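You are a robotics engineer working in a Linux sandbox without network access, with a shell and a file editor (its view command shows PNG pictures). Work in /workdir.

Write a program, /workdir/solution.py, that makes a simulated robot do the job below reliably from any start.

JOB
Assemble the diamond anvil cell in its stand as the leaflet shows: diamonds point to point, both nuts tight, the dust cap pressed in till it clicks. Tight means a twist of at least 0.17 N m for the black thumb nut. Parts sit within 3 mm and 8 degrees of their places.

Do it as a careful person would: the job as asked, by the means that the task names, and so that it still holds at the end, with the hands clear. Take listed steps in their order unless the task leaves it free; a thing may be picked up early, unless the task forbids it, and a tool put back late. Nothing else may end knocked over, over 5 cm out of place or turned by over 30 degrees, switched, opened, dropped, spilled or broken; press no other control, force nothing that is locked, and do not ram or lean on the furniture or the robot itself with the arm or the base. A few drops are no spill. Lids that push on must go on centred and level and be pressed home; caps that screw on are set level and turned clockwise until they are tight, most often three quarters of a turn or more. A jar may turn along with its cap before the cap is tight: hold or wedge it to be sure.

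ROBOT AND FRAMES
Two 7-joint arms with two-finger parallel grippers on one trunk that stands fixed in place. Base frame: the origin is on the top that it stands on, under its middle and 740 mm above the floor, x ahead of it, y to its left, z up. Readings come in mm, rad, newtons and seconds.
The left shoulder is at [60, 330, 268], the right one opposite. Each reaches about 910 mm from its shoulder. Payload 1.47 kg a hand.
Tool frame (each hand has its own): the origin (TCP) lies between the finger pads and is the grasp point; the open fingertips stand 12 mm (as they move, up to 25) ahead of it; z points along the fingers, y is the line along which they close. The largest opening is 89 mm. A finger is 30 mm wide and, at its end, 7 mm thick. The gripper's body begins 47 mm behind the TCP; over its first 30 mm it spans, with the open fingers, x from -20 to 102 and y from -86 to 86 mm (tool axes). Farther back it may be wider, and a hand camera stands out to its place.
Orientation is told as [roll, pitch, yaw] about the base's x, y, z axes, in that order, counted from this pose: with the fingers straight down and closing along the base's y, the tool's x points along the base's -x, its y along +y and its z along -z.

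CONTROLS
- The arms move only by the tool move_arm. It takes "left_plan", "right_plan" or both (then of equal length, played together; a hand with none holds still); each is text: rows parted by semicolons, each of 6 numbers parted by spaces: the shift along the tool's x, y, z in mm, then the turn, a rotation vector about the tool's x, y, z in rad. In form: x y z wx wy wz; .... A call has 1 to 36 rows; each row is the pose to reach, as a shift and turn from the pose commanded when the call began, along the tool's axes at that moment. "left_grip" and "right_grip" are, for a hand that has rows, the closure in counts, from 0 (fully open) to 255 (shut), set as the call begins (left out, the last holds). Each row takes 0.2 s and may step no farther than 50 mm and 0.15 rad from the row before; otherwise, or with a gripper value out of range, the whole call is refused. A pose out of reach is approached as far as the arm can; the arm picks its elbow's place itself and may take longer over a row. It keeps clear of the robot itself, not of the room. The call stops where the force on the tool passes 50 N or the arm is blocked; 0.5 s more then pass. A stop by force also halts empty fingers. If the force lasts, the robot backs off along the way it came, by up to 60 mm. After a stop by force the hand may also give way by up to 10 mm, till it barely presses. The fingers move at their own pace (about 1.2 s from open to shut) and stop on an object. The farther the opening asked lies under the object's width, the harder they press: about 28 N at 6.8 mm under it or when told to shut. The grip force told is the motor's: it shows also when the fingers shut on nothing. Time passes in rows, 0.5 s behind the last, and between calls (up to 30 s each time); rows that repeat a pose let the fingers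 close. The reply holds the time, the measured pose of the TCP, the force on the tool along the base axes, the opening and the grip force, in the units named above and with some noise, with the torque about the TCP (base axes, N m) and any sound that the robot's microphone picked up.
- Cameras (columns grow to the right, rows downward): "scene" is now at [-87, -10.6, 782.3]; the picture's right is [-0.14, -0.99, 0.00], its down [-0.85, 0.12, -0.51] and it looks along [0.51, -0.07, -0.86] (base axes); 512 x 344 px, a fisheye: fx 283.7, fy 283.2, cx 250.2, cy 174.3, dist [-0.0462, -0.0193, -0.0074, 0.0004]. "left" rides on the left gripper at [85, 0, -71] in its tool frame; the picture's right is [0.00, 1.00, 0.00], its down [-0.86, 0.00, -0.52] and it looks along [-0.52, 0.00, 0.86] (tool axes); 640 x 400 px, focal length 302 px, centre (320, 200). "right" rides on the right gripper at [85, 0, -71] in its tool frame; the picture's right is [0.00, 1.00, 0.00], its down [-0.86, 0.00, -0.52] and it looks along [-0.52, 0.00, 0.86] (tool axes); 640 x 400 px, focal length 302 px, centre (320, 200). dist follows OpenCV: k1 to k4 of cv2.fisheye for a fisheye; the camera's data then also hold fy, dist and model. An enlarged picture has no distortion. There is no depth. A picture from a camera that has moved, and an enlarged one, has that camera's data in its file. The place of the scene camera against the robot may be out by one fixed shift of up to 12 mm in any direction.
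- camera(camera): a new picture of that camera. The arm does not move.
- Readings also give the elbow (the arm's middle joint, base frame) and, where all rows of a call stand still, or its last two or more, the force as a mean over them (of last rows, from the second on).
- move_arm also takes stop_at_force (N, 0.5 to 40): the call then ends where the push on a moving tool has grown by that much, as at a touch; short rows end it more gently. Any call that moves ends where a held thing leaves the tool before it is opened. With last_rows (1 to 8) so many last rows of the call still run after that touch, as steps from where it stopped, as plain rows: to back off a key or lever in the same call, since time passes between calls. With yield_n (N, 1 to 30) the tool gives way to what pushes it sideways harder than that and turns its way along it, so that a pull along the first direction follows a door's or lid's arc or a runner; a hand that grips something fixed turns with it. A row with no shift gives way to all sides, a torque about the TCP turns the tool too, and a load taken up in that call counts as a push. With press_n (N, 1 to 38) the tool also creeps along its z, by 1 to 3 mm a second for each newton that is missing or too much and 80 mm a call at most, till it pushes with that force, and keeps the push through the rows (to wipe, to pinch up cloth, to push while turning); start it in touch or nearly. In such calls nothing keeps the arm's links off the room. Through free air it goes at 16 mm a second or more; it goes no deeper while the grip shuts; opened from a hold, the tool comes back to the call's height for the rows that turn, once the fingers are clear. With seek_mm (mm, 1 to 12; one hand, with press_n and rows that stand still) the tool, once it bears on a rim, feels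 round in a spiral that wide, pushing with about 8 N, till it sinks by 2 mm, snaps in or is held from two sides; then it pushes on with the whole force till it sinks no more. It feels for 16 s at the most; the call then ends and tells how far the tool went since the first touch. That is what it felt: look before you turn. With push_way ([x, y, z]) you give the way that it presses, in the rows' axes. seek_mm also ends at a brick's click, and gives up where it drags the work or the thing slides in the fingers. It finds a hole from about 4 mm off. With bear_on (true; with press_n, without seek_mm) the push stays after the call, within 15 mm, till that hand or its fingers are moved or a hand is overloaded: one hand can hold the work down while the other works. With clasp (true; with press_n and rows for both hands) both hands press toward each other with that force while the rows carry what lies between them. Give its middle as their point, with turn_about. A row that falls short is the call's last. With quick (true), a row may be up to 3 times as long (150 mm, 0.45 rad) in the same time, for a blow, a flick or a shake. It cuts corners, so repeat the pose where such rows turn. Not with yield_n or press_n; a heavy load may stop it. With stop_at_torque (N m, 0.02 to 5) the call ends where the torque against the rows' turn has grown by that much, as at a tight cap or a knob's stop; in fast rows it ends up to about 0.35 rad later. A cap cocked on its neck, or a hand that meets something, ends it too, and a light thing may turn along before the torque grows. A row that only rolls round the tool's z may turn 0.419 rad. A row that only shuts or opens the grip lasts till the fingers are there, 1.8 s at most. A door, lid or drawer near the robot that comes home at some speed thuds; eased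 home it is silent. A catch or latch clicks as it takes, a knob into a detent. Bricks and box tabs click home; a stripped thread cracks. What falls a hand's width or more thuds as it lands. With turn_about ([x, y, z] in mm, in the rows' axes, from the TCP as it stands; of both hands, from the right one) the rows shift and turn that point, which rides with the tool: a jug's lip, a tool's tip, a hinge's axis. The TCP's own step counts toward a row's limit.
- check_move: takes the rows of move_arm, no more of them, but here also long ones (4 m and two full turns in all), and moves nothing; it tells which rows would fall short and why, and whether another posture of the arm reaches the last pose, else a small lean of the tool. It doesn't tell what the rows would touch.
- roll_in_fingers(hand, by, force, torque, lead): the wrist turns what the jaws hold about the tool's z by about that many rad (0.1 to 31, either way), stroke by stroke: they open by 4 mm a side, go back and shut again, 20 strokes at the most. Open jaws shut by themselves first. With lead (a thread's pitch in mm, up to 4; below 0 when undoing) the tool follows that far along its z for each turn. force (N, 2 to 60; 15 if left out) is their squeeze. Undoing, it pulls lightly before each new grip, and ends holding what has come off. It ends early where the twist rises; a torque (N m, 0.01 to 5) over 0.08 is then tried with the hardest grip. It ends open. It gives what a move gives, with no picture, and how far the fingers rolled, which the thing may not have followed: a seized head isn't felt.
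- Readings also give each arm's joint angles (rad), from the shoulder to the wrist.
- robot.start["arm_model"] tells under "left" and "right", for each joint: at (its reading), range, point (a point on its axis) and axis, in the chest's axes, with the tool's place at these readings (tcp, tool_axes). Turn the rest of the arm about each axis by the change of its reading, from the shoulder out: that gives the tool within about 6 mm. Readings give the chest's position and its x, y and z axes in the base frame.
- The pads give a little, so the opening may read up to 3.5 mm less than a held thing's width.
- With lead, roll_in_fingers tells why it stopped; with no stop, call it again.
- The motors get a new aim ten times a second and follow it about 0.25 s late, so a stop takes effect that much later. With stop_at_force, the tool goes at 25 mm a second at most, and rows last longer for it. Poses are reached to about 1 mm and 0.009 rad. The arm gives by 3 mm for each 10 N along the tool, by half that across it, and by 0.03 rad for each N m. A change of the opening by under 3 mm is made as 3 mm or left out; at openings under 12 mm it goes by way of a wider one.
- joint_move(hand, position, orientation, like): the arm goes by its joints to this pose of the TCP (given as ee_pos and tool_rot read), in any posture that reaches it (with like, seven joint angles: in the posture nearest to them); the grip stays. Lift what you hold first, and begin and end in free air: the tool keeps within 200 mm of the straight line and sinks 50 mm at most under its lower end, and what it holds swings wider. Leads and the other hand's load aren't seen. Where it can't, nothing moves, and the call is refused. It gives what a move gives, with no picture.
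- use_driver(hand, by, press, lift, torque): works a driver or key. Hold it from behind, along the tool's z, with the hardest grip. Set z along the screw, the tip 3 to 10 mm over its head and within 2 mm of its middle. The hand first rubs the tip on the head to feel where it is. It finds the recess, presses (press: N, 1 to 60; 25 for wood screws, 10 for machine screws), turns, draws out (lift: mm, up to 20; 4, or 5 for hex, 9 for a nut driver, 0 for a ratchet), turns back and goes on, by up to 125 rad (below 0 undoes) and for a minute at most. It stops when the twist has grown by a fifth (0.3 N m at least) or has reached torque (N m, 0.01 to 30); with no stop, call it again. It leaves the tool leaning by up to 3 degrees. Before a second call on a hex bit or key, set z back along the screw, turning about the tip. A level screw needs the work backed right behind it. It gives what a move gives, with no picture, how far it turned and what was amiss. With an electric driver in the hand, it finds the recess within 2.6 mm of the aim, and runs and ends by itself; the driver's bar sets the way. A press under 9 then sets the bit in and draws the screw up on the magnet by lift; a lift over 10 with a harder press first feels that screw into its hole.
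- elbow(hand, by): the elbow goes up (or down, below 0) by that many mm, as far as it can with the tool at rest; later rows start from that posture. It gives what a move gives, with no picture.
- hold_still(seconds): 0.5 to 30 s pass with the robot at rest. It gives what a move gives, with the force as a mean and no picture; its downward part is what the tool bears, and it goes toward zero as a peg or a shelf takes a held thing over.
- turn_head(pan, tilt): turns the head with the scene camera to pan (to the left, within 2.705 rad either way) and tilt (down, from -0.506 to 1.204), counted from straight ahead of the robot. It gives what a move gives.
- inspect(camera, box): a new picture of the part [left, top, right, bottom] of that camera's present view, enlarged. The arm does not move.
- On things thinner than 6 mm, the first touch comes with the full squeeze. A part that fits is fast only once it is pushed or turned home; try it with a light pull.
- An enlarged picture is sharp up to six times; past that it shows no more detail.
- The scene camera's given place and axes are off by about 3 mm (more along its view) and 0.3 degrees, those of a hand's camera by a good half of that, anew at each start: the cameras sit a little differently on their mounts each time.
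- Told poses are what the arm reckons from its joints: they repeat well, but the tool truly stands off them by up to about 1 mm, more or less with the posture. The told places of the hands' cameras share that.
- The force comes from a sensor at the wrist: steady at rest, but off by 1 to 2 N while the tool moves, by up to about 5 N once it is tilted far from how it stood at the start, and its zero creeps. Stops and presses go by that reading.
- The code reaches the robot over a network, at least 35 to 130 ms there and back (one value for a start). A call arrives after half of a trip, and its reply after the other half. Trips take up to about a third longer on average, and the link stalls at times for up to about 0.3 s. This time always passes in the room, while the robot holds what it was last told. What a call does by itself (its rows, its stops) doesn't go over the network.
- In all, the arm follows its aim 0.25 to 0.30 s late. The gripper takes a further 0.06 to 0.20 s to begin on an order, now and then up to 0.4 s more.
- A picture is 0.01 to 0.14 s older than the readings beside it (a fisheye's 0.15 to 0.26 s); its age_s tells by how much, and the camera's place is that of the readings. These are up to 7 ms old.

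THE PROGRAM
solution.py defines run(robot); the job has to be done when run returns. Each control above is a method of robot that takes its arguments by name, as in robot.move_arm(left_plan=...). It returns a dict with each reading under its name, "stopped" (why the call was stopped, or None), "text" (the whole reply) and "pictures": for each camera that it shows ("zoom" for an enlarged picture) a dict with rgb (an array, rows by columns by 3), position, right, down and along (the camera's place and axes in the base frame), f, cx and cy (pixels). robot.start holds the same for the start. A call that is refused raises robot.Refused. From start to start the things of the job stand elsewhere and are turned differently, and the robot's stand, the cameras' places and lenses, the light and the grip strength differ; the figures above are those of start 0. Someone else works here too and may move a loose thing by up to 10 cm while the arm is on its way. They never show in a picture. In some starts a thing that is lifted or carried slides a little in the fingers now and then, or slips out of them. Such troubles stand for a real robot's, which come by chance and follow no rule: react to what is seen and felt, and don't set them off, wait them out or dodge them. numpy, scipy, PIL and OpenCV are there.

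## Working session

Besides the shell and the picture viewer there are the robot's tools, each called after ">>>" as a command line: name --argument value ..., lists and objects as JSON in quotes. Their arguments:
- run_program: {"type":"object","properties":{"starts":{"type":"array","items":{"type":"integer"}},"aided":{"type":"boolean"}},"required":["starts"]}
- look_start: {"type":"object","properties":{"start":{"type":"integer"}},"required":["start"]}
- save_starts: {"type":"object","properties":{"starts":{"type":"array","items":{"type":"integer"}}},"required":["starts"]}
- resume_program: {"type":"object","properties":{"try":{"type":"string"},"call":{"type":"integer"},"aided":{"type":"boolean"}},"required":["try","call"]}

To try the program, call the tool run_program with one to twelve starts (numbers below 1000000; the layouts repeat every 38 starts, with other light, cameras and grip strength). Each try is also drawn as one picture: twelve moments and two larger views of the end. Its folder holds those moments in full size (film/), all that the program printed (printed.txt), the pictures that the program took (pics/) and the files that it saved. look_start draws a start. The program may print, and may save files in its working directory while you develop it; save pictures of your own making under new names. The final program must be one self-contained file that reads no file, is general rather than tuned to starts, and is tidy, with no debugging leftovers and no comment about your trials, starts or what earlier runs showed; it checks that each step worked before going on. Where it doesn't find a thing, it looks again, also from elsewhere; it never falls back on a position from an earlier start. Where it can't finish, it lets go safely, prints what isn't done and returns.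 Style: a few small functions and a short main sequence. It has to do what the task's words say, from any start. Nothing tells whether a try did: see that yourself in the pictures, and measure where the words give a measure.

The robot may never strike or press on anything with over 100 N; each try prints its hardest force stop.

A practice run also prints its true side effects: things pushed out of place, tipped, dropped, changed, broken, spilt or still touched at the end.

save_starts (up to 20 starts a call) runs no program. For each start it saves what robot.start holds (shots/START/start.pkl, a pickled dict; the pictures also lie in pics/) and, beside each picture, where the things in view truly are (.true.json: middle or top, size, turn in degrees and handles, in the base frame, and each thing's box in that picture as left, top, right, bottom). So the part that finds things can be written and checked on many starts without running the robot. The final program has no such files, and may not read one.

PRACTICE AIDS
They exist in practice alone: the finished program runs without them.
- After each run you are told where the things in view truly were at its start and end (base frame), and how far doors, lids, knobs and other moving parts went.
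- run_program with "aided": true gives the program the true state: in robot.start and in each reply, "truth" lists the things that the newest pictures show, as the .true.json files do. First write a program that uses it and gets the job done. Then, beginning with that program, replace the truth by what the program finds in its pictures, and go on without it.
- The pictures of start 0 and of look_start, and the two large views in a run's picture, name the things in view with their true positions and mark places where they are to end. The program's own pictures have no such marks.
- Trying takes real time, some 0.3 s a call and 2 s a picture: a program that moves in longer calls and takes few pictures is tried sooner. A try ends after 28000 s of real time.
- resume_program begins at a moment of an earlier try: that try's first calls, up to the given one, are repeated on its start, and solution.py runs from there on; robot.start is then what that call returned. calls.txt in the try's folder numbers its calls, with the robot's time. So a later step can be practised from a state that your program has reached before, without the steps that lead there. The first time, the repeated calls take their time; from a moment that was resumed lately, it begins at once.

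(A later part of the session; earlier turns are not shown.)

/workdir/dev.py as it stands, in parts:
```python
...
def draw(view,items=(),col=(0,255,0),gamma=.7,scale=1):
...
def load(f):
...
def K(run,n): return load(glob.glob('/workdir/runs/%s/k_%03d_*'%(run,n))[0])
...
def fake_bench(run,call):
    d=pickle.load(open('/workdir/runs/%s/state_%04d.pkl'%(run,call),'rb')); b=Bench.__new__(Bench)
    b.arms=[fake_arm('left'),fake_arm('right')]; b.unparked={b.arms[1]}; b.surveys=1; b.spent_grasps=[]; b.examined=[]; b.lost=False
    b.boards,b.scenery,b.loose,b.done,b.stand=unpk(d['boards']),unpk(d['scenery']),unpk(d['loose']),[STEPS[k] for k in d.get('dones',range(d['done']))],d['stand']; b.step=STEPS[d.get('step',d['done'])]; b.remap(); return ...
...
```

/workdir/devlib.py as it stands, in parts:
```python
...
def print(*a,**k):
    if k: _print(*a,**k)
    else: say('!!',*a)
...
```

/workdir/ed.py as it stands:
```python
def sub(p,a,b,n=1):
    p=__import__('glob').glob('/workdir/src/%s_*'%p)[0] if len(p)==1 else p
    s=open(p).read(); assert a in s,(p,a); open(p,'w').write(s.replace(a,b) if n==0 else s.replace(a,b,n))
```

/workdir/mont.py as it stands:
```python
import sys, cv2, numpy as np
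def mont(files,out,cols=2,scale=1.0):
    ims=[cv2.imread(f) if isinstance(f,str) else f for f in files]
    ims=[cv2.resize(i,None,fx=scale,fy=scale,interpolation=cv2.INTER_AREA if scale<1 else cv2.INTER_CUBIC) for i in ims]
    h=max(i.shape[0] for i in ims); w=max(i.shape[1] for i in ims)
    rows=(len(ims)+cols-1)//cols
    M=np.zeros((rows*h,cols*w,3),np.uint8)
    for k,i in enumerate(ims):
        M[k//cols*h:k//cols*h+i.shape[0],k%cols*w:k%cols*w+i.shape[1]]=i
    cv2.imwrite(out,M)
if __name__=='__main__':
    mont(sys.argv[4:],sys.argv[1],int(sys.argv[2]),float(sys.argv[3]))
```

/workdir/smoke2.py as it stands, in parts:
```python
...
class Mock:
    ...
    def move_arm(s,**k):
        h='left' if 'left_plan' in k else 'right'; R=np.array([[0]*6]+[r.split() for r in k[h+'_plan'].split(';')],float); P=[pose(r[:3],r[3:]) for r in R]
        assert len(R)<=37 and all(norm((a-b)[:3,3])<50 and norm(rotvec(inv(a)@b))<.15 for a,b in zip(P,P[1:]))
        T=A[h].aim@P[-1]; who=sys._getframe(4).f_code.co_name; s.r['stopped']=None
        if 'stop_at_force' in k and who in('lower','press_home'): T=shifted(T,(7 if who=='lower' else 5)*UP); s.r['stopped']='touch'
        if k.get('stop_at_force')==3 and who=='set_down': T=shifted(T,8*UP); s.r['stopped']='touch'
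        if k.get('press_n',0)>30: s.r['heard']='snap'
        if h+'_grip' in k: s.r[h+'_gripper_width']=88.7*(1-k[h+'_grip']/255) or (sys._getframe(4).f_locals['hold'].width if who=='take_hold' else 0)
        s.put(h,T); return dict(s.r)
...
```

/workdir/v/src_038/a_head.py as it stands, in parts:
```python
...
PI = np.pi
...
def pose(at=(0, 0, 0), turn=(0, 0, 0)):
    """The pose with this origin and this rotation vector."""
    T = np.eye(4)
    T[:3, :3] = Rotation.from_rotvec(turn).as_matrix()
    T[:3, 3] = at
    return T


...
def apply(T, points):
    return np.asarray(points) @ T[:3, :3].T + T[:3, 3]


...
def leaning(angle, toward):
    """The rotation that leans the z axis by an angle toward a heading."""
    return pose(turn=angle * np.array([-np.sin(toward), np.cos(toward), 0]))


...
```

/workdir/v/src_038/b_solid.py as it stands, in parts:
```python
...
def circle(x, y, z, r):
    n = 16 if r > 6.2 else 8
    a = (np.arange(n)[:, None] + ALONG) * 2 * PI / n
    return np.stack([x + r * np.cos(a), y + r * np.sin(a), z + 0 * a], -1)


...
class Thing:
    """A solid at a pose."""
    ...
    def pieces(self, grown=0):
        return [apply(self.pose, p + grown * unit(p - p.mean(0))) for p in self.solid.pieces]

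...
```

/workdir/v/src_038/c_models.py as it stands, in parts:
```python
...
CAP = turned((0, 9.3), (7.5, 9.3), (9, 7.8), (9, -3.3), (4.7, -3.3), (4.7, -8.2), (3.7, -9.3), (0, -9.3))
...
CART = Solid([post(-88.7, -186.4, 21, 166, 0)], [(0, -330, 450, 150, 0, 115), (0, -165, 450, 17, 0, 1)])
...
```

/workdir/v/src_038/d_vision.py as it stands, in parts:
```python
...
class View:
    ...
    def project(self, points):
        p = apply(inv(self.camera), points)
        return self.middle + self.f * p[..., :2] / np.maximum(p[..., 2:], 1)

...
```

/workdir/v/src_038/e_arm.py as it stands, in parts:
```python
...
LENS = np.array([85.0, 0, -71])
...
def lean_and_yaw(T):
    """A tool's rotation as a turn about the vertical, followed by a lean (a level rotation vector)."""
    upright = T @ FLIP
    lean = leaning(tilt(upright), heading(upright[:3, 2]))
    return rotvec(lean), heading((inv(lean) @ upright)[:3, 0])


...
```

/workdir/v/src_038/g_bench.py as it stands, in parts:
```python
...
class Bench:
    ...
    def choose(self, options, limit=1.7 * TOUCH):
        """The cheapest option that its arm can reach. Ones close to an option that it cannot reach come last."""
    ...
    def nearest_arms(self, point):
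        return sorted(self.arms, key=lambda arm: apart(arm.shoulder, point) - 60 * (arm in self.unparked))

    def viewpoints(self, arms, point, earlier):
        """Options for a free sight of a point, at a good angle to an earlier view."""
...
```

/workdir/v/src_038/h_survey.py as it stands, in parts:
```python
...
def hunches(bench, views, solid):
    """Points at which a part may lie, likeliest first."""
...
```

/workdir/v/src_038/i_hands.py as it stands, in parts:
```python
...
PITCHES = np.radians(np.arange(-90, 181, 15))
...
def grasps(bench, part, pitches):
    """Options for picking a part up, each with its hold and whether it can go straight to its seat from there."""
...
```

View /workdir/runs/041_start87/film.png

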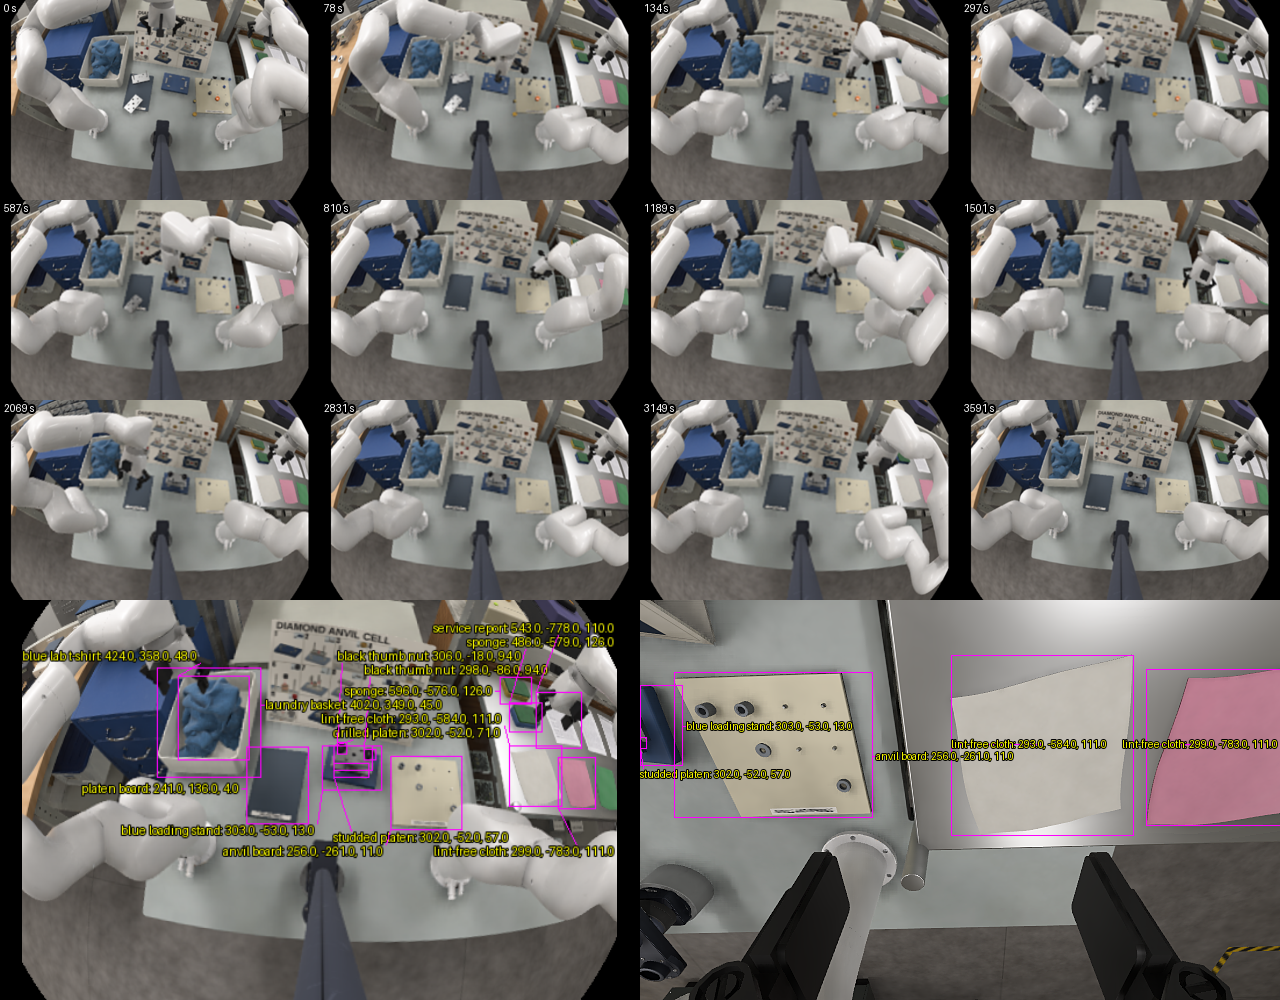

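```bash
cd /workdir && export OMP_NUM_THREADS=1 && cat > t45.py <<'E'
from dev import *
ims=[]
for n in 68,75,82:
    d=K('041_start87',n)
    for v in d['views'][3:]:
        im=draw(v); p=v.project(np.array([126.,-460,9])); cv2.circle(im,tuple(p.astype(int)),14,(0,255,0),1); ims.append(cv2.resize(im,None,fx=.7,fy=.7,interpolation=cv2.INTER_AREA))
cv2.imwrite('o.png',np.vstack([np.hstack(ims[i:i+3]) for i in (0,3,6)]))
E
python3 t45.py
```

```text
(no output)
```

View /workdir/o.png

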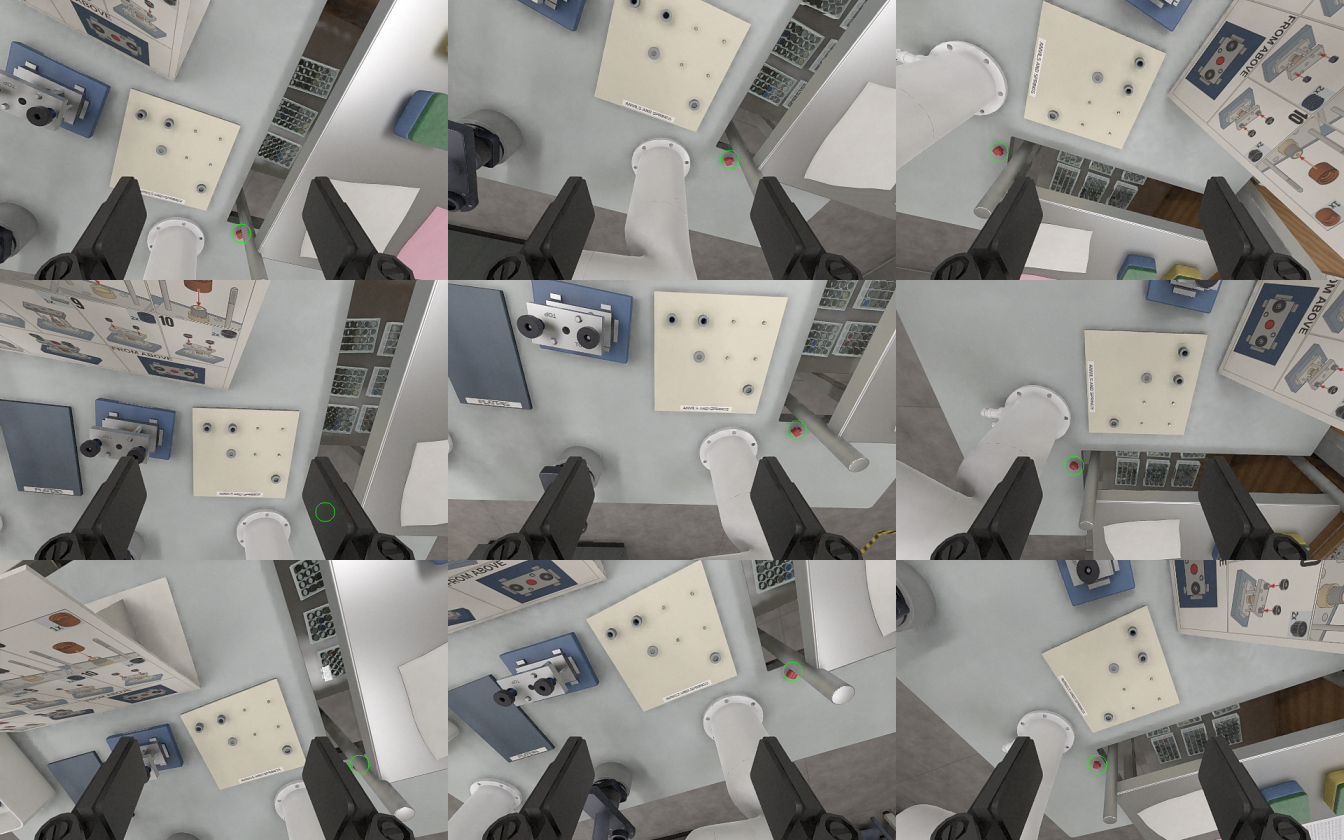

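```bash
cd /workdir && export OMP_NUM_THREADS=1 && python3 - <<'E'
from ed import sub
sub('c','(0, -330, 450, 150, 0, 115)','(175, -330, 275, 150, 0, 115)')
E
cat > t45.py <<'E'
from dev import *
b=fake_bench('041_start87',597); b.first_views=K('041_start87',1)['views']; ims=[]
for n in 68,75,82,89:
    d=K('041_start87',n)
    for v,w in zip(b.first_views,d['views']): v.arm=w.arm
    print([p.round().tolist() for p in islice(hunches(b,d['views'],CAP),6)])
    v=d['views'][4]; im=draw(v)
    for p in Thing(CART,b.boards[0].pose).pieces(): cv2.polylines(im,[cv2.convexHull(v.project(p).astype('i4'))],1,(0,255,0))
    ims.append(im)
cv2.imwrite('o.png',np.hstack(ims[:2]))
P=np.array([126.,-460,9]); a=b.arms[1]
o=b.choose(b.viewpoints(b.nearest_arms(P),P,[])); print('view',o.cost,o.pose[:3,3],np.degrees(lean_and_yaw(o.pose)[0]),apply(o.pose,LENS))
o=b.choose(b.viewpoints(b.nearest_arms(P),P,[NS(camera=pose(apply(o.pose,LENS)))])); print('view',o.cost,o.pose[:3,3],np.degrees(lean_and_yaw(o.pose)[0]),apply(o.pose,LENS))
for h in 0,1.5,3,4.5:
    o=b.choose(grasps(b,Thing(CAP,pose(P)@leaning(PI/2,h)),PITCHES),90); print(o.cost,o.pose[:3,3],np.degrees(lean_and_yaw(o.pose)[0]),o.detail[1])
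E
python3 t45.py; ./ev 041_start58 'step 5 PIN' 44 | grep -v "^ #\|insert\|stand k" | cut -c1-130
```

```text
[[124, -458, 7], [124, -458, 7], [148, 164, 15], [270, -34, 25], [124, -464, 7], [170, -260, 15]]
[[122, -460, 7], [124, -462, 7], [150, 166, 15], [156, 134, 15], [124, -466, 7], [158, 150, 15]]
[[122, -458, 7], [122, -460, 7], [148, 166, 15], [266, -62, 25], [158, 150, 15], [170, -258, 15]]
[[124, -460, 7], [124, -460, 7], [148, 166, 15], [154, 134, 15], [158, 150, 15], [124, -464, 7]]
view 4.122863387684754 [ 120.63 -492.89  164.37] [16.96 -2.77  0.  ] [ 104.15 -593.74  207.08]
view 6.075159868480302 [  80.92 -491.43  163.05] [ 16.38 -23.5    0.  ] [  -8.19 -553.57  184.61]
31.689415926430307 [ 116.8  -466.08   31.7 ] [15. -0.  0.] False
59.56816705207471 [ 114.75 -468.68   27.37] [ 29.31 -29.26   0.  ] False
31.28578214480708 [ 122.37 -465.63   31.7 ] [14.85 -2.12  0.  ] False
42.54704778149785 [ 117.28 -480.98   24.31] [ 26.77 -19.68   0.  ] False
== step 5 PIN call 386
 ex k45 [ 328.9 -182.7 38.4] -> PIN [ 328.9 -182.8 38.4] t0 h-1 err [-0.1 0.2 0.4] true t0
 take_hold right cost -0.2 [ 328.9 -182.8 81.6] lean [-0. 0.] yaw -158 hold phi 0 at [ 0. 0. 43.2] w8 direct True 1s
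 in hand k46 [-0.2 -0.1 -0.2] [-0.1 0.1 -0. ] err [0.6 0.4 0.7] true t0 PIN:36/0.84
== step 5 PIN call 408
 ex k48 [335.5 -2.4 52.5] -> PIN [334.6 -2.2 52.4] t0 h-38 err [-0.4 -0.2 0.4] true t0
== step 6 PIN call 415
 ex k49 [ 330.7 -230.6 38.2] -> PIN [ 330.9 -230.9 38.3] t0 h0 err [-0.1 0.1 0.3] true t0
 take_hold right cost -0.2 [ 330.9 -230.9 81.5] lean [0. 0.] yaw -159 hold phi 0 at [ 0. 0. 43.2] w8 direct True 1s
!! guide pin: the right arm stopped in row 7 (right hand): the held thing left the tool
-- survey PIN call 427
look round k50
 ex k51 [316.9 -45.9 56. ] -> None
 ex k52 [336 -54 25] -> None
 ex k53 [312 2 25] -> None
 no: (row 17: the arm would meet the robot's body; short by 11.0 mm and 0
 (5 no)
 look left cost 15.7 [-122.2 85.8 211.9] lean [-14.8 -8.8] yaw -59 0s
 no: (row 24: the arm would meet the robot's body; short by 10.0 mm and 0
 (5 no)
 look left cost 18.9 [-97. 94.6 211.9] lean [-17. -2.3] yaw -82 1s
 ex k54 [-88 28 7] -> None
 ex k55 [344.1 -16.5 35. ] -> None
 ex k56 [307.3 -32. 35. ] -> None
== step 6 PIN call 496
!! guide pin: it is not in sight
-- survey PIN call 496
look round k57
 ex k58 [316.9 -46. 56. ] -> None
 no: (row 16: the arm would meet the robot's body; short by 4.0 mm and 0.017 rad; another posture
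 (4 no)
 look left cost 15.7 [-99.4 89.1 211.9] lean [-14.6 -9.1] yaw -58 0s
 no: (row 29: the arm would meet the robot's body; short by 4.0 mm and 0.017 rad; ano
 (5 no)
 look left cost 21.4 [-73.1 90.1 199.3] lean [-0. -0.] yaw -81 1s
 ex k59 [-64 32 7] -> None
 ex k60 [ 329.3 -182.8 12. ] -> None
```

View /workdir/o.png

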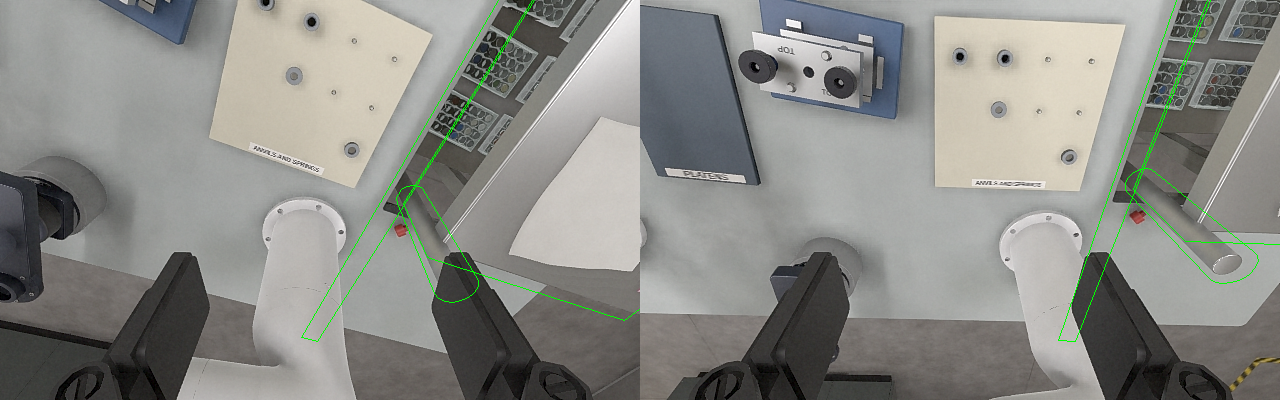

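```bash
cd /workdir && export OMP_NUM_THREADS=1 && cat > wh.py <<'E'
import pickle,glob,sys
run,word,a,b=sys.argv[1:5]; last=None
for f in sorted(glob.glob('/workdir/runs/%s/k_*'%run))[int(a)-1:int(b)]:
    d=pickle.load(open(f,'rb'))
    c=[(t['centre'],t['tilt']) for t in d['truth'] if t['name'].endswith(word) and 'size' in t]
    if c!=last: print(f.split('k_')[1],c)
    last=c
E
python3 wh.py 041_start58 pin 49 140 | head -20; grep -n "look round\|-> PIN\|^!!" runs/041_start58/log.txt | sed -n '/k50/,$p' | grep -v "in sight" | cut -c1-130 | head -24; echo;  python3 wh.py 041_start81 anvil 30 70 | head -12; grep -n "look round\|-> ANVIL\|^!!" runs/041_start81/log.txt | sed -n '/left the tool/,$p' | cut -c1-130 | head -20
```

```text
049_ex.pkl [([335.0, -2.0, 52.0], 0), ([331.0, -231.0, 38.0], 0)]
065_over.pkl [([335.0, -2.0, 52.0], 0), ([328.0, -216.0, 38.0], 0)]
128_held.pkl [([335.0, -2.0, 52.0], 0), ([311.0, -108.0, 77.0], 0)]
130_ex.pkl [([335.0, -2.0, 52.0], 0), ([317.0, -46.0, 52.0], 0)]
134_over.pkl [([334.0, -2.0, 52.0], 0), ([317.0, -45.0, 52.0], 0)]
146:look round k50
168:look round k57
183:  examine k61 [ 331.  -230.8   12. ] -> PIN [ 330.9 -231.    38.4] t0 h0 err [-0.1  0.   0.4] true t0 | PIN:81/0.89 PIN:81/0.8
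187:  examine k63 [334.6  -2.8  52. ] -> PIN [334.7  -2.5  52.4] t0 h-0 err [-0.3 -0.5  0.4] true t0 | PIN:58/0.75 PIN:58/0.75 PIN
189:  examine k64 [ 330.9 -231.    38.4] -> PIN [ 330.9 -230.9   38.5] t0 h1 err [-0.1  0.1  0.5] true t0 | PIN:78/0.89 PIN:78/0.8
196:!! guide pin: the right arm stopped in row 7 (right hand): the held thing left the tool; the commanded pose is now the measure
198:look round k65
200:  examine k67 [334 -52  25] -> PIN [337.7 -49.7  30.2] t91 h23 err [  2.7 -47.7 -21.8] true t0 | PIN:-2/0.34x PIN:67/0.62 PIN:
205:look round k69
215:look round k76
225:look round k83
238:look round k90
248:look round k97
258:look round k104
268:look round k111
270:  examine k113 [338 -50  25] -> PIN [348.5 -45.2  29.6] t13 h-104 err [ 13.5 -43.2 -22.4] true t0 | PIN:34/0.62 PIN:34/0.62 PI
275:look round k115
285:look round k122
287:  examine k124 [ 331.  -230.8   12. ] -> PIN [ 328.4 -215.5   38.5] t0 h0 err [0.4 0.5 0.5] true t0 | PIN:18/0.47x PIN:78/0.76
291:  examine k126 [334.3  -2.9  52. ] -> PIN [334.9  -2.5  52.4] t0 h22 err [-0.1 -0.5  0.4] true t0 | PIN:71/0.81 PIN:71/0.81 PI
293:  examine k127 [ 328.4 -215.5   38.5] -> PIN [ 328.4 -215.6   38.2] t0 h0 err [0.4 0.4 0.2] true t0 | PIN:80/0.79 PIN:80/0.79 
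304:  examine k130 [317.6 -45.2  52.2] -> PIN [317.  -45.5  52.5] t0 h1 err [0.  0.5 0.5] true t0 | PIN:61/0.76 PIN:61/0.76 PIN:61
321:!! drilled platen: it does not go into its seat
326:look round k134

030_ex.pkl [([325.0, -126.0, 44.0], 0), ([291.0, -305.0, 18.0], 180)]
032_over.pkl [([321.0, -256.0, 16.0], 90)]
035_ex.pkl [([325.0, -126.0, 44.0], 0), ([321.0, -256.0, 16.0], 90)]
036_ex.pkl [([321.0, -256.0, 16.0], 90)]
037_over.pkl [([331.0, 40.0, 16.0], 163)]
040_ex.pkl [([325.0, -126.0, 44.0], 0), ([331.0, 40.0, 16.0], 163)]
042_ex.pkl [([331.0, 40.0, 16.0], 163)]
054_ex.pkl [([325.0, -126.0, 44.0], 0), ([331.0, 40.0, 16.0], 163)]
055_ex.pkl [([331.0, 40.0, 16.0], 163)]
057_ex.pkl [([325.0, -126.0, 44.0], 0), ([331.0, 40.0, 16.0], 163)]
059_ex.pkl [([331.0, 40.0, 16.0], 163)]
063_held.pkl [([294.0, -48.0, 94.0], 179)]
94:!! diamond anvil: the right arm stopped in row 6 (right hand): the held thing left the tool; the commanded pose is now the meas
96:look round k32
98:  examine k34 [ 320 -258   14] -> ANVIL [ 321.2 -256.2   15.9] t90 h33 err [ 1.   0.4 -0.1] true t90 | CAP:5/0.38x ROCKER:-12/0
102:  examine k36 [ 321.2 -256.2   15.9] -> ANVIL [ 321.1 -256.2   16.3] t90 h34 err [0.9 0.3 0.3] true t90 | ANVIL:83/0.81 ANVIL:
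108:!! diamond anvil: the right arm stopped in row 6 (right hand): the held thing left the tool; the commanded pose is now the mea
111:look round k37
119:!! diamond anvil: it is not in sight
121:look round k44
129:!! diamond anvil: it is not in sight
131:look round k51
139:!! diamond anvil: it is not in sight
141:look round k58
143:  examine k60 [332  42  14] -> ANVIL [331.4  40.1  16.9] t163 h124 err [ 0.3  0.3 -0.1] true t163 | CAP:1/0.35x ROCKER:-16/0.2
147:  examine k62 [331.4  40.1  16.9] -> ANVIL [331.5  40.3  16.7] t163 h124 err [ 0.4  0.5 -0.3] true t163 | ANVIL:129/0.95 ANVIL
158:  examine k65 [ 325.5 -126.7   61.8] -> ANVIL [ 326.1 -126.1   61.6] t179 h180 err [ 0.1 -0.1 -0.4] true t180 | ANVIL:74/0.76 
```

```bash
cd /workdir && sed -n 198,290p runs/041_start58/log.txt | grep "examine\|look round" | sed -E 's/  examine //; s/-> None//; s/ +/ /g' | cut -c1-75 | paste -sd' ' | sed 's/look round/\n/g' | sed -E 's/PIN://g' | cut -c1-420 | head -8; echo; sed -n 111,143p runs/041_start81/log.txt | grep "examine\|look round" | sed -E 's/  examine //; s/-> None//; s/ +/ /g; s/\|.*ANVIL:/A/' | cut -c1-75 | paste -sd' ' | sed 's/look round/\n/g' | cut -c1-420; cat kv2.py
```

```text
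 k65 k66 [316.6 -46. 56. ] | 2/0.40x 25/0.75x -5/0.32x k67 [334 -52 25] -> PIN [337.7 -49.7 30.2] t91 h23 err [ 2.7 -47.7 -21.8] t k68 [337.7 -49.7 30.2] | 1/0.36x 32/0.65x 32/0.65x 24/0.47x 
 k69 k70 [316.6 -46. 56. ] | 4/0.42x 13/0.43x -18/0.22x k71 [314 2 25] | 16/0.43x 51/0.56x 51/0.56x k72 [343.8 -16.6 35. ] | 19/0.66x 38/0.55x k73 [307. -32.1 35. ] | 6/0.42x 14/0.43x k74 [ 329.3 -182.8 12. ] | -21/0.24x 23/0.55x 23/0.55x k75 [ 331. -230.8 12. ] | 23/0.49x -5/0.32x -5/0.32x 
 k76 k77 [317.2 -46. 56. ] | 4/0.41x 16/0.42x -16/0.24x k78 [336 -52 25] | 1/0.37x 23/0.51x 23/0.51x k79 [172 132 15] | 18/0.47x 81/0.68x k80 [ 182 -252 15] | -7/0.30x 93/0.72x k81 [396 204 7] | -26/0.22x 26/0.48x k82 [176 182 15] | -46/0.05x 65/0.59x 
 k83 k84 [316.8 -45.9 56. ] | 3/0.39x 24/0.71x -20/0.21x k85 [314 4 25] | 8/0.39x 10/0.39x k86 [-94 24 7] | -21/0.24x 20/0.49x k87 [344.1 -16.6 35. ] | 22/0.61x 23/0.48x k88 [307.2 -32.1 35. ] | 11/0.45x 22/0.47x k89 [ 329.3 -182.8 12. ] | -14/0.28x 11/0.40x 11/0.40x 
 k90 k91 [316.7 -46.1 56. ] | 3/0.41x 16/0.47x -10/0.28x k92 [ 331. -230.8 12. ] | 6/0.40x 18/0.44x 18/0.44x k93 [172 128 15] | -11/0.28x 75/0.65x k94 [ 182 -256 15] | -20/0.24x 89/0.70x k95 [174 178 15] | -21/0.21x 83/0.72x k96 [396 204 7] | -21/0.20x 30/0.47x 
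 k97 k98 [316.7 -46.1 56. ] | -0/0.34x 22/0.52x -14/0.25x k99 [336 -50 25] | 2/0.37x 28/0.52x 28/0.52x k100 [314 4 25] | 14/0.43x 23/0.44x k101 [343.9 -16.8 35. ] | 15/0.58x 10/0.41x k102 [307.1 -32.3 35. ] | 5/0.47x 0/0.35x k103 [ 329.3 -182.8 12. ] | -3/0.33x -2/0.34x -2/0.34x 
 k104 k105 [316.5 -46.1 56. ] | 1/0.38x 10/0.42x -8/0.29x k106 [ 331. -230.8 12. ] | 7/0.40x 15/0.43x 15/0.43x k107 [172 142 15] | -7/0.30x 85/0.69x k108 [ 182 -256 15] | -15/0.26x 90/0.71x k109 [176 92 15] | -11/0.28x 75/0.66x k110 [400 204 7] | -21/0.21x 34/0.49x 


 k37 k38 [ 326.4 -126.1 65. ] A-4/0.33x k39 [ 230 -398 14] A4/0.38x k40 [ 284 -134 25] A-2/0.34x k41 [ 304 -110 25] A6/0.39x k42 [ 346 -144 25] A-5/0.33x k43 [326 28 14] A14/0.42x 
 k44 k45 [ 326.2 -125.9 65. ] A2/0.36x k46 [ 166 -484 7] A13/0.40x k47 [ 294 -164 25] A14/0.45x k48 [200 10 7] A3/0.37x k49 [ 370 -116 25] A3/0.36x k50 [328 -80 25] A2/0.36x 
 k51 k52 [ 326.3 -126. 65. ] A-3/0.33x k53 [ 230 -398 14] A3/0.37x k54 [ 302 -112 25] A15/0.44x k55 [328 28 14] A15/0.42x k56 [ 284 -134 25] A4/0.37x k57 [ 326 -170 25] A10/0.39x 
 k58 k59 [ 326.4 -126.1 65. ] A-8/0.30x k60 [332 42 14] -> ANVIL [331.4 40.1 16.9] t163 h124 err [ 0.3 0.3 -0.1] tr
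# usage: kv2.py RUN start:n ... : raw kept views
from dev import *
ims=[]
for a in sys.argv[2:]:
    s,n=a.split(':'); d=K(sys.argv[1]+'_start'+s,int(n))
    for v in d['views']: ims.append(draw(v,[],gamma=.7)[:,110:530])
mont(ims,'v/a.png',4,1)
```

```bash
cd /workdir && cat drop.py; for s in 54 58; do grep -B11 -A4 "does not go into" runs/041_start$s/log.txt | sed -E "s/stopped in row [0-9] \((left|right) hand\): //; s/'stop_at_force'/sf/; s/ +/ /g; s/the commanded pose is now the measured one//" | cut -c1-210; echo; done
```

```text
RNG=np.random.default_rng(int(time.time()*1000)%2**31); DROPS={}; CUR=[None]; SHIFT=[STEPS[RNG.integers(13)]]
TRIES=24
@around(Arm,'follow')
def _(old,arm,poses,opening=None):
    if arm.load and len(poses)>6 and DROPS.get(CUR[0],0)>0 and RNG.random()<len(poses)/20:
        DROPS[CUR[0]]-=1; k=int(RNG.integers(1,min(len(poses)-3,30))); w=arm.opening
        arm.play(poses[:k]); arm.play(poses[k:k+4],w+12); arm.grip(0); say('  DROP at',poses[k+1][:3,3])
        return 'dropped'
    return old(arm,poses,opening)
@around(G,'attempt')
def _(old,robot,bench,action):
    CUR[0]=bench.step
    if action is place and bench.step in SHIFT:
        SHIFT.clear(); bench.stand=shifted(bench.stand@spin(.2),(12,-10,0)); bench.remap(); say('!! SHIFT')
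    return old(robot,bench,action)
for k in (5+RNG.integers(2),*RNG.choice(13,5,replace=False)): DROPS[STEPS[k]]=1
 insert left cost -0.3 [337.6 -50.3 90.4] lean [0.1 0.1] yaw 112 0s
 insert left cost 6.1 [253.5 -41.4 120. ] lean [0. 0.] yaw 112 0s
 in hand k53 [ 0.3 -0.1 -0.1] [ 0.5 -0.1 -0. ] err [-0.1 0.2 0.3] true t0 DRILLED:142/0.90
 stand k54 [1.7 0.4 0. ] 0.05
 insert left cost -0.2 [339.3 -49.5 90.3] lean [-0.1 0.5] yaw 112 0s
 #462 move_arm {sf: 4} [339.9, -49.1, 96.7] F [-0.3, 0.5, -2.5] w 47.9 {'stopped': 'touch'}
 #463 move_arm {'press_n': 8, 'seek_mm': 3} [340.3, -51.5, 96.7] F [-0.1, 0.8, -1.8] w 47.9 {'stopped': 'it sank and bears again, or is held from two sides; ', 'the left tool went since the first touch': [0.2, 
 #464 move_arm {sf: 4} [340.4, -51.4, 96.7] F [-0.3, 0.5, -2.4] w 47.9 {'stopped': 'touch'}
 #465 move_arm {'press_n': 8, 'seek_mm': 3} [337.3, -49.5, 96.5] F [1.0, -1.4, -2.2] w 47.9 {'stopped': 'it sank and bears again, or is held from two sides; ', 'the left tool went since the first touch': [-3.3,
 #466 move_arm {sf: 4} [337.3, -49.5, 96.5] F [0.4, -0.3, -2.4] w 47.9 {'stopped': 'touch'}
 #467 move_arm {'press_n': 8, 'seek_mm': 3} [339.1, -52.1, 96.6] F [-0.6, 0.7, -2.0] w 47.9 {'stopped': 'it sank and bears again, or is held from two sides; ', 'the left tool went since the first touch': [1.7, 
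!! drilled platen: it does not go into its seat
-- survey DRILLED call 467 t 862.8 real 1253 cpu 149
 set_down left cost -0.1 [217.9 -75.9 25.6] lean [0. 0.] yaw 105 1s
 #471 move_arm {sf: 4} [218.0, -76.2, 31.0] F [-0.3, 1.1, -0.7] w 47.9 {}
 #472 move_arm {sf: 3} [217.8, -75.8, 31.0] F [-0.2, 0.4, -3.4] w 47.9 {'stopped': 'touch'}

 insert left cost -0.2 [326.5 -24. 92.3] lean [-0. 0.] yaw -157 0s
 insert left cost 3.8 [261.6 30.2 120. ] lean [0. 0.] yaw -157 0s
 in hand k132 [ 0.1 0.1 -0. ] [-0.2 0. -0.1] err [-0.3 0.3 -0.1] true t0 DRILLED:138/0.89
 stand k133 [-0.6 0. -0. ] 0.06
 insert left cost -0.1 [325.9 -24. 92.3] lean [0.1 0.1] yaw -158 0s
 #1102 move_arm {sf: 4} [325.8, -24.4, 97.3] F [-0.5, 0.0, -2.6] w 48.0 {'stopped': 'touch'}
 #1103 move_arm {'press_n': 8, 'seek_mm': 3} [326.6, -22.2, 97.3] F [-0.5, -0.6, -2.6] w 48.0 {'stopped': 'it sank and bears again, or is held from two sides; ', 'the left tool went since the first touch': [0.5
 #1104 move_arm {sf: 4} [326.6, -22.2, 97.3] F [-0.4, -0.5, -2.6] w 48.0 {'stopped': 'touch'}
 #1105 move_arm {'press_n': 8, 'seek_mm': 3} [324.0, -24.0, 97.2] F [0.6, 1.2, -2.5] w 48.0 {'stopped': 'it sank and bears again, or is held from two sides; ', 'the left tool went since the first touch': [-2.6,
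 #1106 move_arm {sf: 4} [324.2, -24.6, 97.4] F [0.2, 0.7, -3.4] w 48.0 {'stopped': 'touch'}
 #1107 move_arm {'press_n': 8, 'seek_mm': 3} [326.3, -22.3, 97.4] F [-0.3, -0.8, -2.4] w 48.0 {'stopped': 'it sank and bears again, or is held from two sides; ', 'the left tool went since the first touch': [1.9
!! drilled platen: it does not go into its seat
-- survey DRILLED call 1107 t 2313.6 real 2812 cpu 632
 set_down left cost -0.0 [192.1 -74.1 27.4] lean [0. 0.] yaw 105 1s
 #1111 move_arm {sf: 4} [192.1, -74.1, 32.1] F [-0.5, 0.3, -4.1] w 48.0 {}
 #1112 move_arm {sf: 3} [191.7, -74.3, 32.0] F [-0.8, 1.1, -1.4] w 48.0 {'stopped': 'touch'}
```

```bash
cd /workdir && ls && cat mk.sh && wc -l src/*
```

```text
__pycache__
cal.py
calset.pkl
cx
data.py
dev.py
devlib.py
dims.pkl
dims.py
drop.py
ed.py
ev
fix.pkl
fix0.pkl
fix1.pkl
kv.py
kv2.py
lg
lib0.py
mk.sh
mont.py
mounts.pkl
o.png
o1.txt
o2.txt
pics
pinf.py
pins_up.pkl
pinset.pkl
poses.pkl
rep
res.py
res2.py
rs.py
runs
scan2.py
scan3.py
shots
sm
smoke.py
smoke2.py
solution.py
src
start0
t1.pkl
t1.py
t10.py
t11.py
t12.py
t13.py
t14.py
t15.py
t16.py
t17.py
t18.py
t19.py
t2.py
t20.py
t21.py
t22.py
t23.py
t24.py
t25.py
t26.py
t27.py
t28.py
t29.py
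t3.py
t30.py
t31.py
t32.py
t33.py
t33_3.pkl
t34.py
t35.py
t36.pkl
t36.py
t37.py
t38.py
t39.py
t4.py
t40.py
t41.py
t42.py
t43.py
t44.py
t45.py
t5.py
t6.py
t7.py
t8.py
t9.py
tr.py
v
wh.py
x1.py
x2.py
x3.py
x4.py
x40.py
x40s.py
x5.py
x6.py
#!/bin/bash
# usage: mk.sh [extra files]: core sources + extras -> solution.py
cd /workdir; cat src/[a-z]_*.py "$@" > solution.py; python3 -m py_compile solution.py
  119 src/a_head.py
  102 src/b_solid.py
   76 src/c_models.py
  328 src/d_vision.py
  218 src/e_arm.py
   59 src/f_ground.py
  130 src/g_bench.py
  174 src/h_survey.py
  200 src/i_hands.py
  110 src/j_main.py
 1516 total
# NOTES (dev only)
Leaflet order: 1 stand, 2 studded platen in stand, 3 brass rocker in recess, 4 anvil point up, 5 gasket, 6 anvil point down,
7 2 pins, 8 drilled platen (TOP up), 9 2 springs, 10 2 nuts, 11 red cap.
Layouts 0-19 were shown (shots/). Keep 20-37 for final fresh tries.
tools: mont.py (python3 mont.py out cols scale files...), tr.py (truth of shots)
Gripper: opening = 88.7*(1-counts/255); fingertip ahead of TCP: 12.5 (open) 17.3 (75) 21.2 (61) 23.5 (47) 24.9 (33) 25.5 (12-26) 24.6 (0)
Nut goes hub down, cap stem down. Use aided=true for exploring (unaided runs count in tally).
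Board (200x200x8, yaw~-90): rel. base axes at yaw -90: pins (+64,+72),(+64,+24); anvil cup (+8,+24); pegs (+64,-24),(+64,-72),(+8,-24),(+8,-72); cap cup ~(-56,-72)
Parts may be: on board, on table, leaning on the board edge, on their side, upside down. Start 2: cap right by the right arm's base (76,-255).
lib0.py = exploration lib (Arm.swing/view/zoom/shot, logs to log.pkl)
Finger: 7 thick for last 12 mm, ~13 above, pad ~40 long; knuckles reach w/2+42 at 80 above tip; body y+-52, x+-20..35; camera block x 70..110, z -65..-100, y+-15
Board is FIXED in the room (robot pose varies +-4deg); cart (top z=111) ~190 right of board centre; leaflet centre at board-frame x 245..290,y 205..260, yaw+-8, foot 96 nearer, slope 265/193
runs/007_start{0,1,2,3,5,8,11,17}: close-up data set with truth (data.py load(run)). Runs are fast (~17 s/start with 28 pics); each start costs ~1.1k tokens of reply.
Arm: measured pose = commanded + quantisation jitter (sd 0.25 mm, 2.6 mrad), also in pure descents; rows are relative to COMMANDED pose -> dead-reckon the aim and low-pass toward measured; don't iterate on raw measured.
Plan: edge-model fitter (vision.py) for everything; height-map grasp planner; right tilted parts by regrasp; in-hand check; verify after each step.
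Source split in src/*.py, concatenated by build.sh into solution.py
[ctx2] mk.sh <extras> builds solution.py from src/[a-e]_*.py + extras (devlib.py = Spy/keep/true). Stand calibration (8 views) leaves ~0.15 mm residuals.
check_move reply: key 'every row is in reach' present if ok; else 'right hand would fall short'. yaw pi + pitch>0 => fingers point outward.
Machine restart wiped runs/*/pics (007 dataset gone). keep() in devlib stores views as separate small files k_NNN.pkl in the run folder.
```

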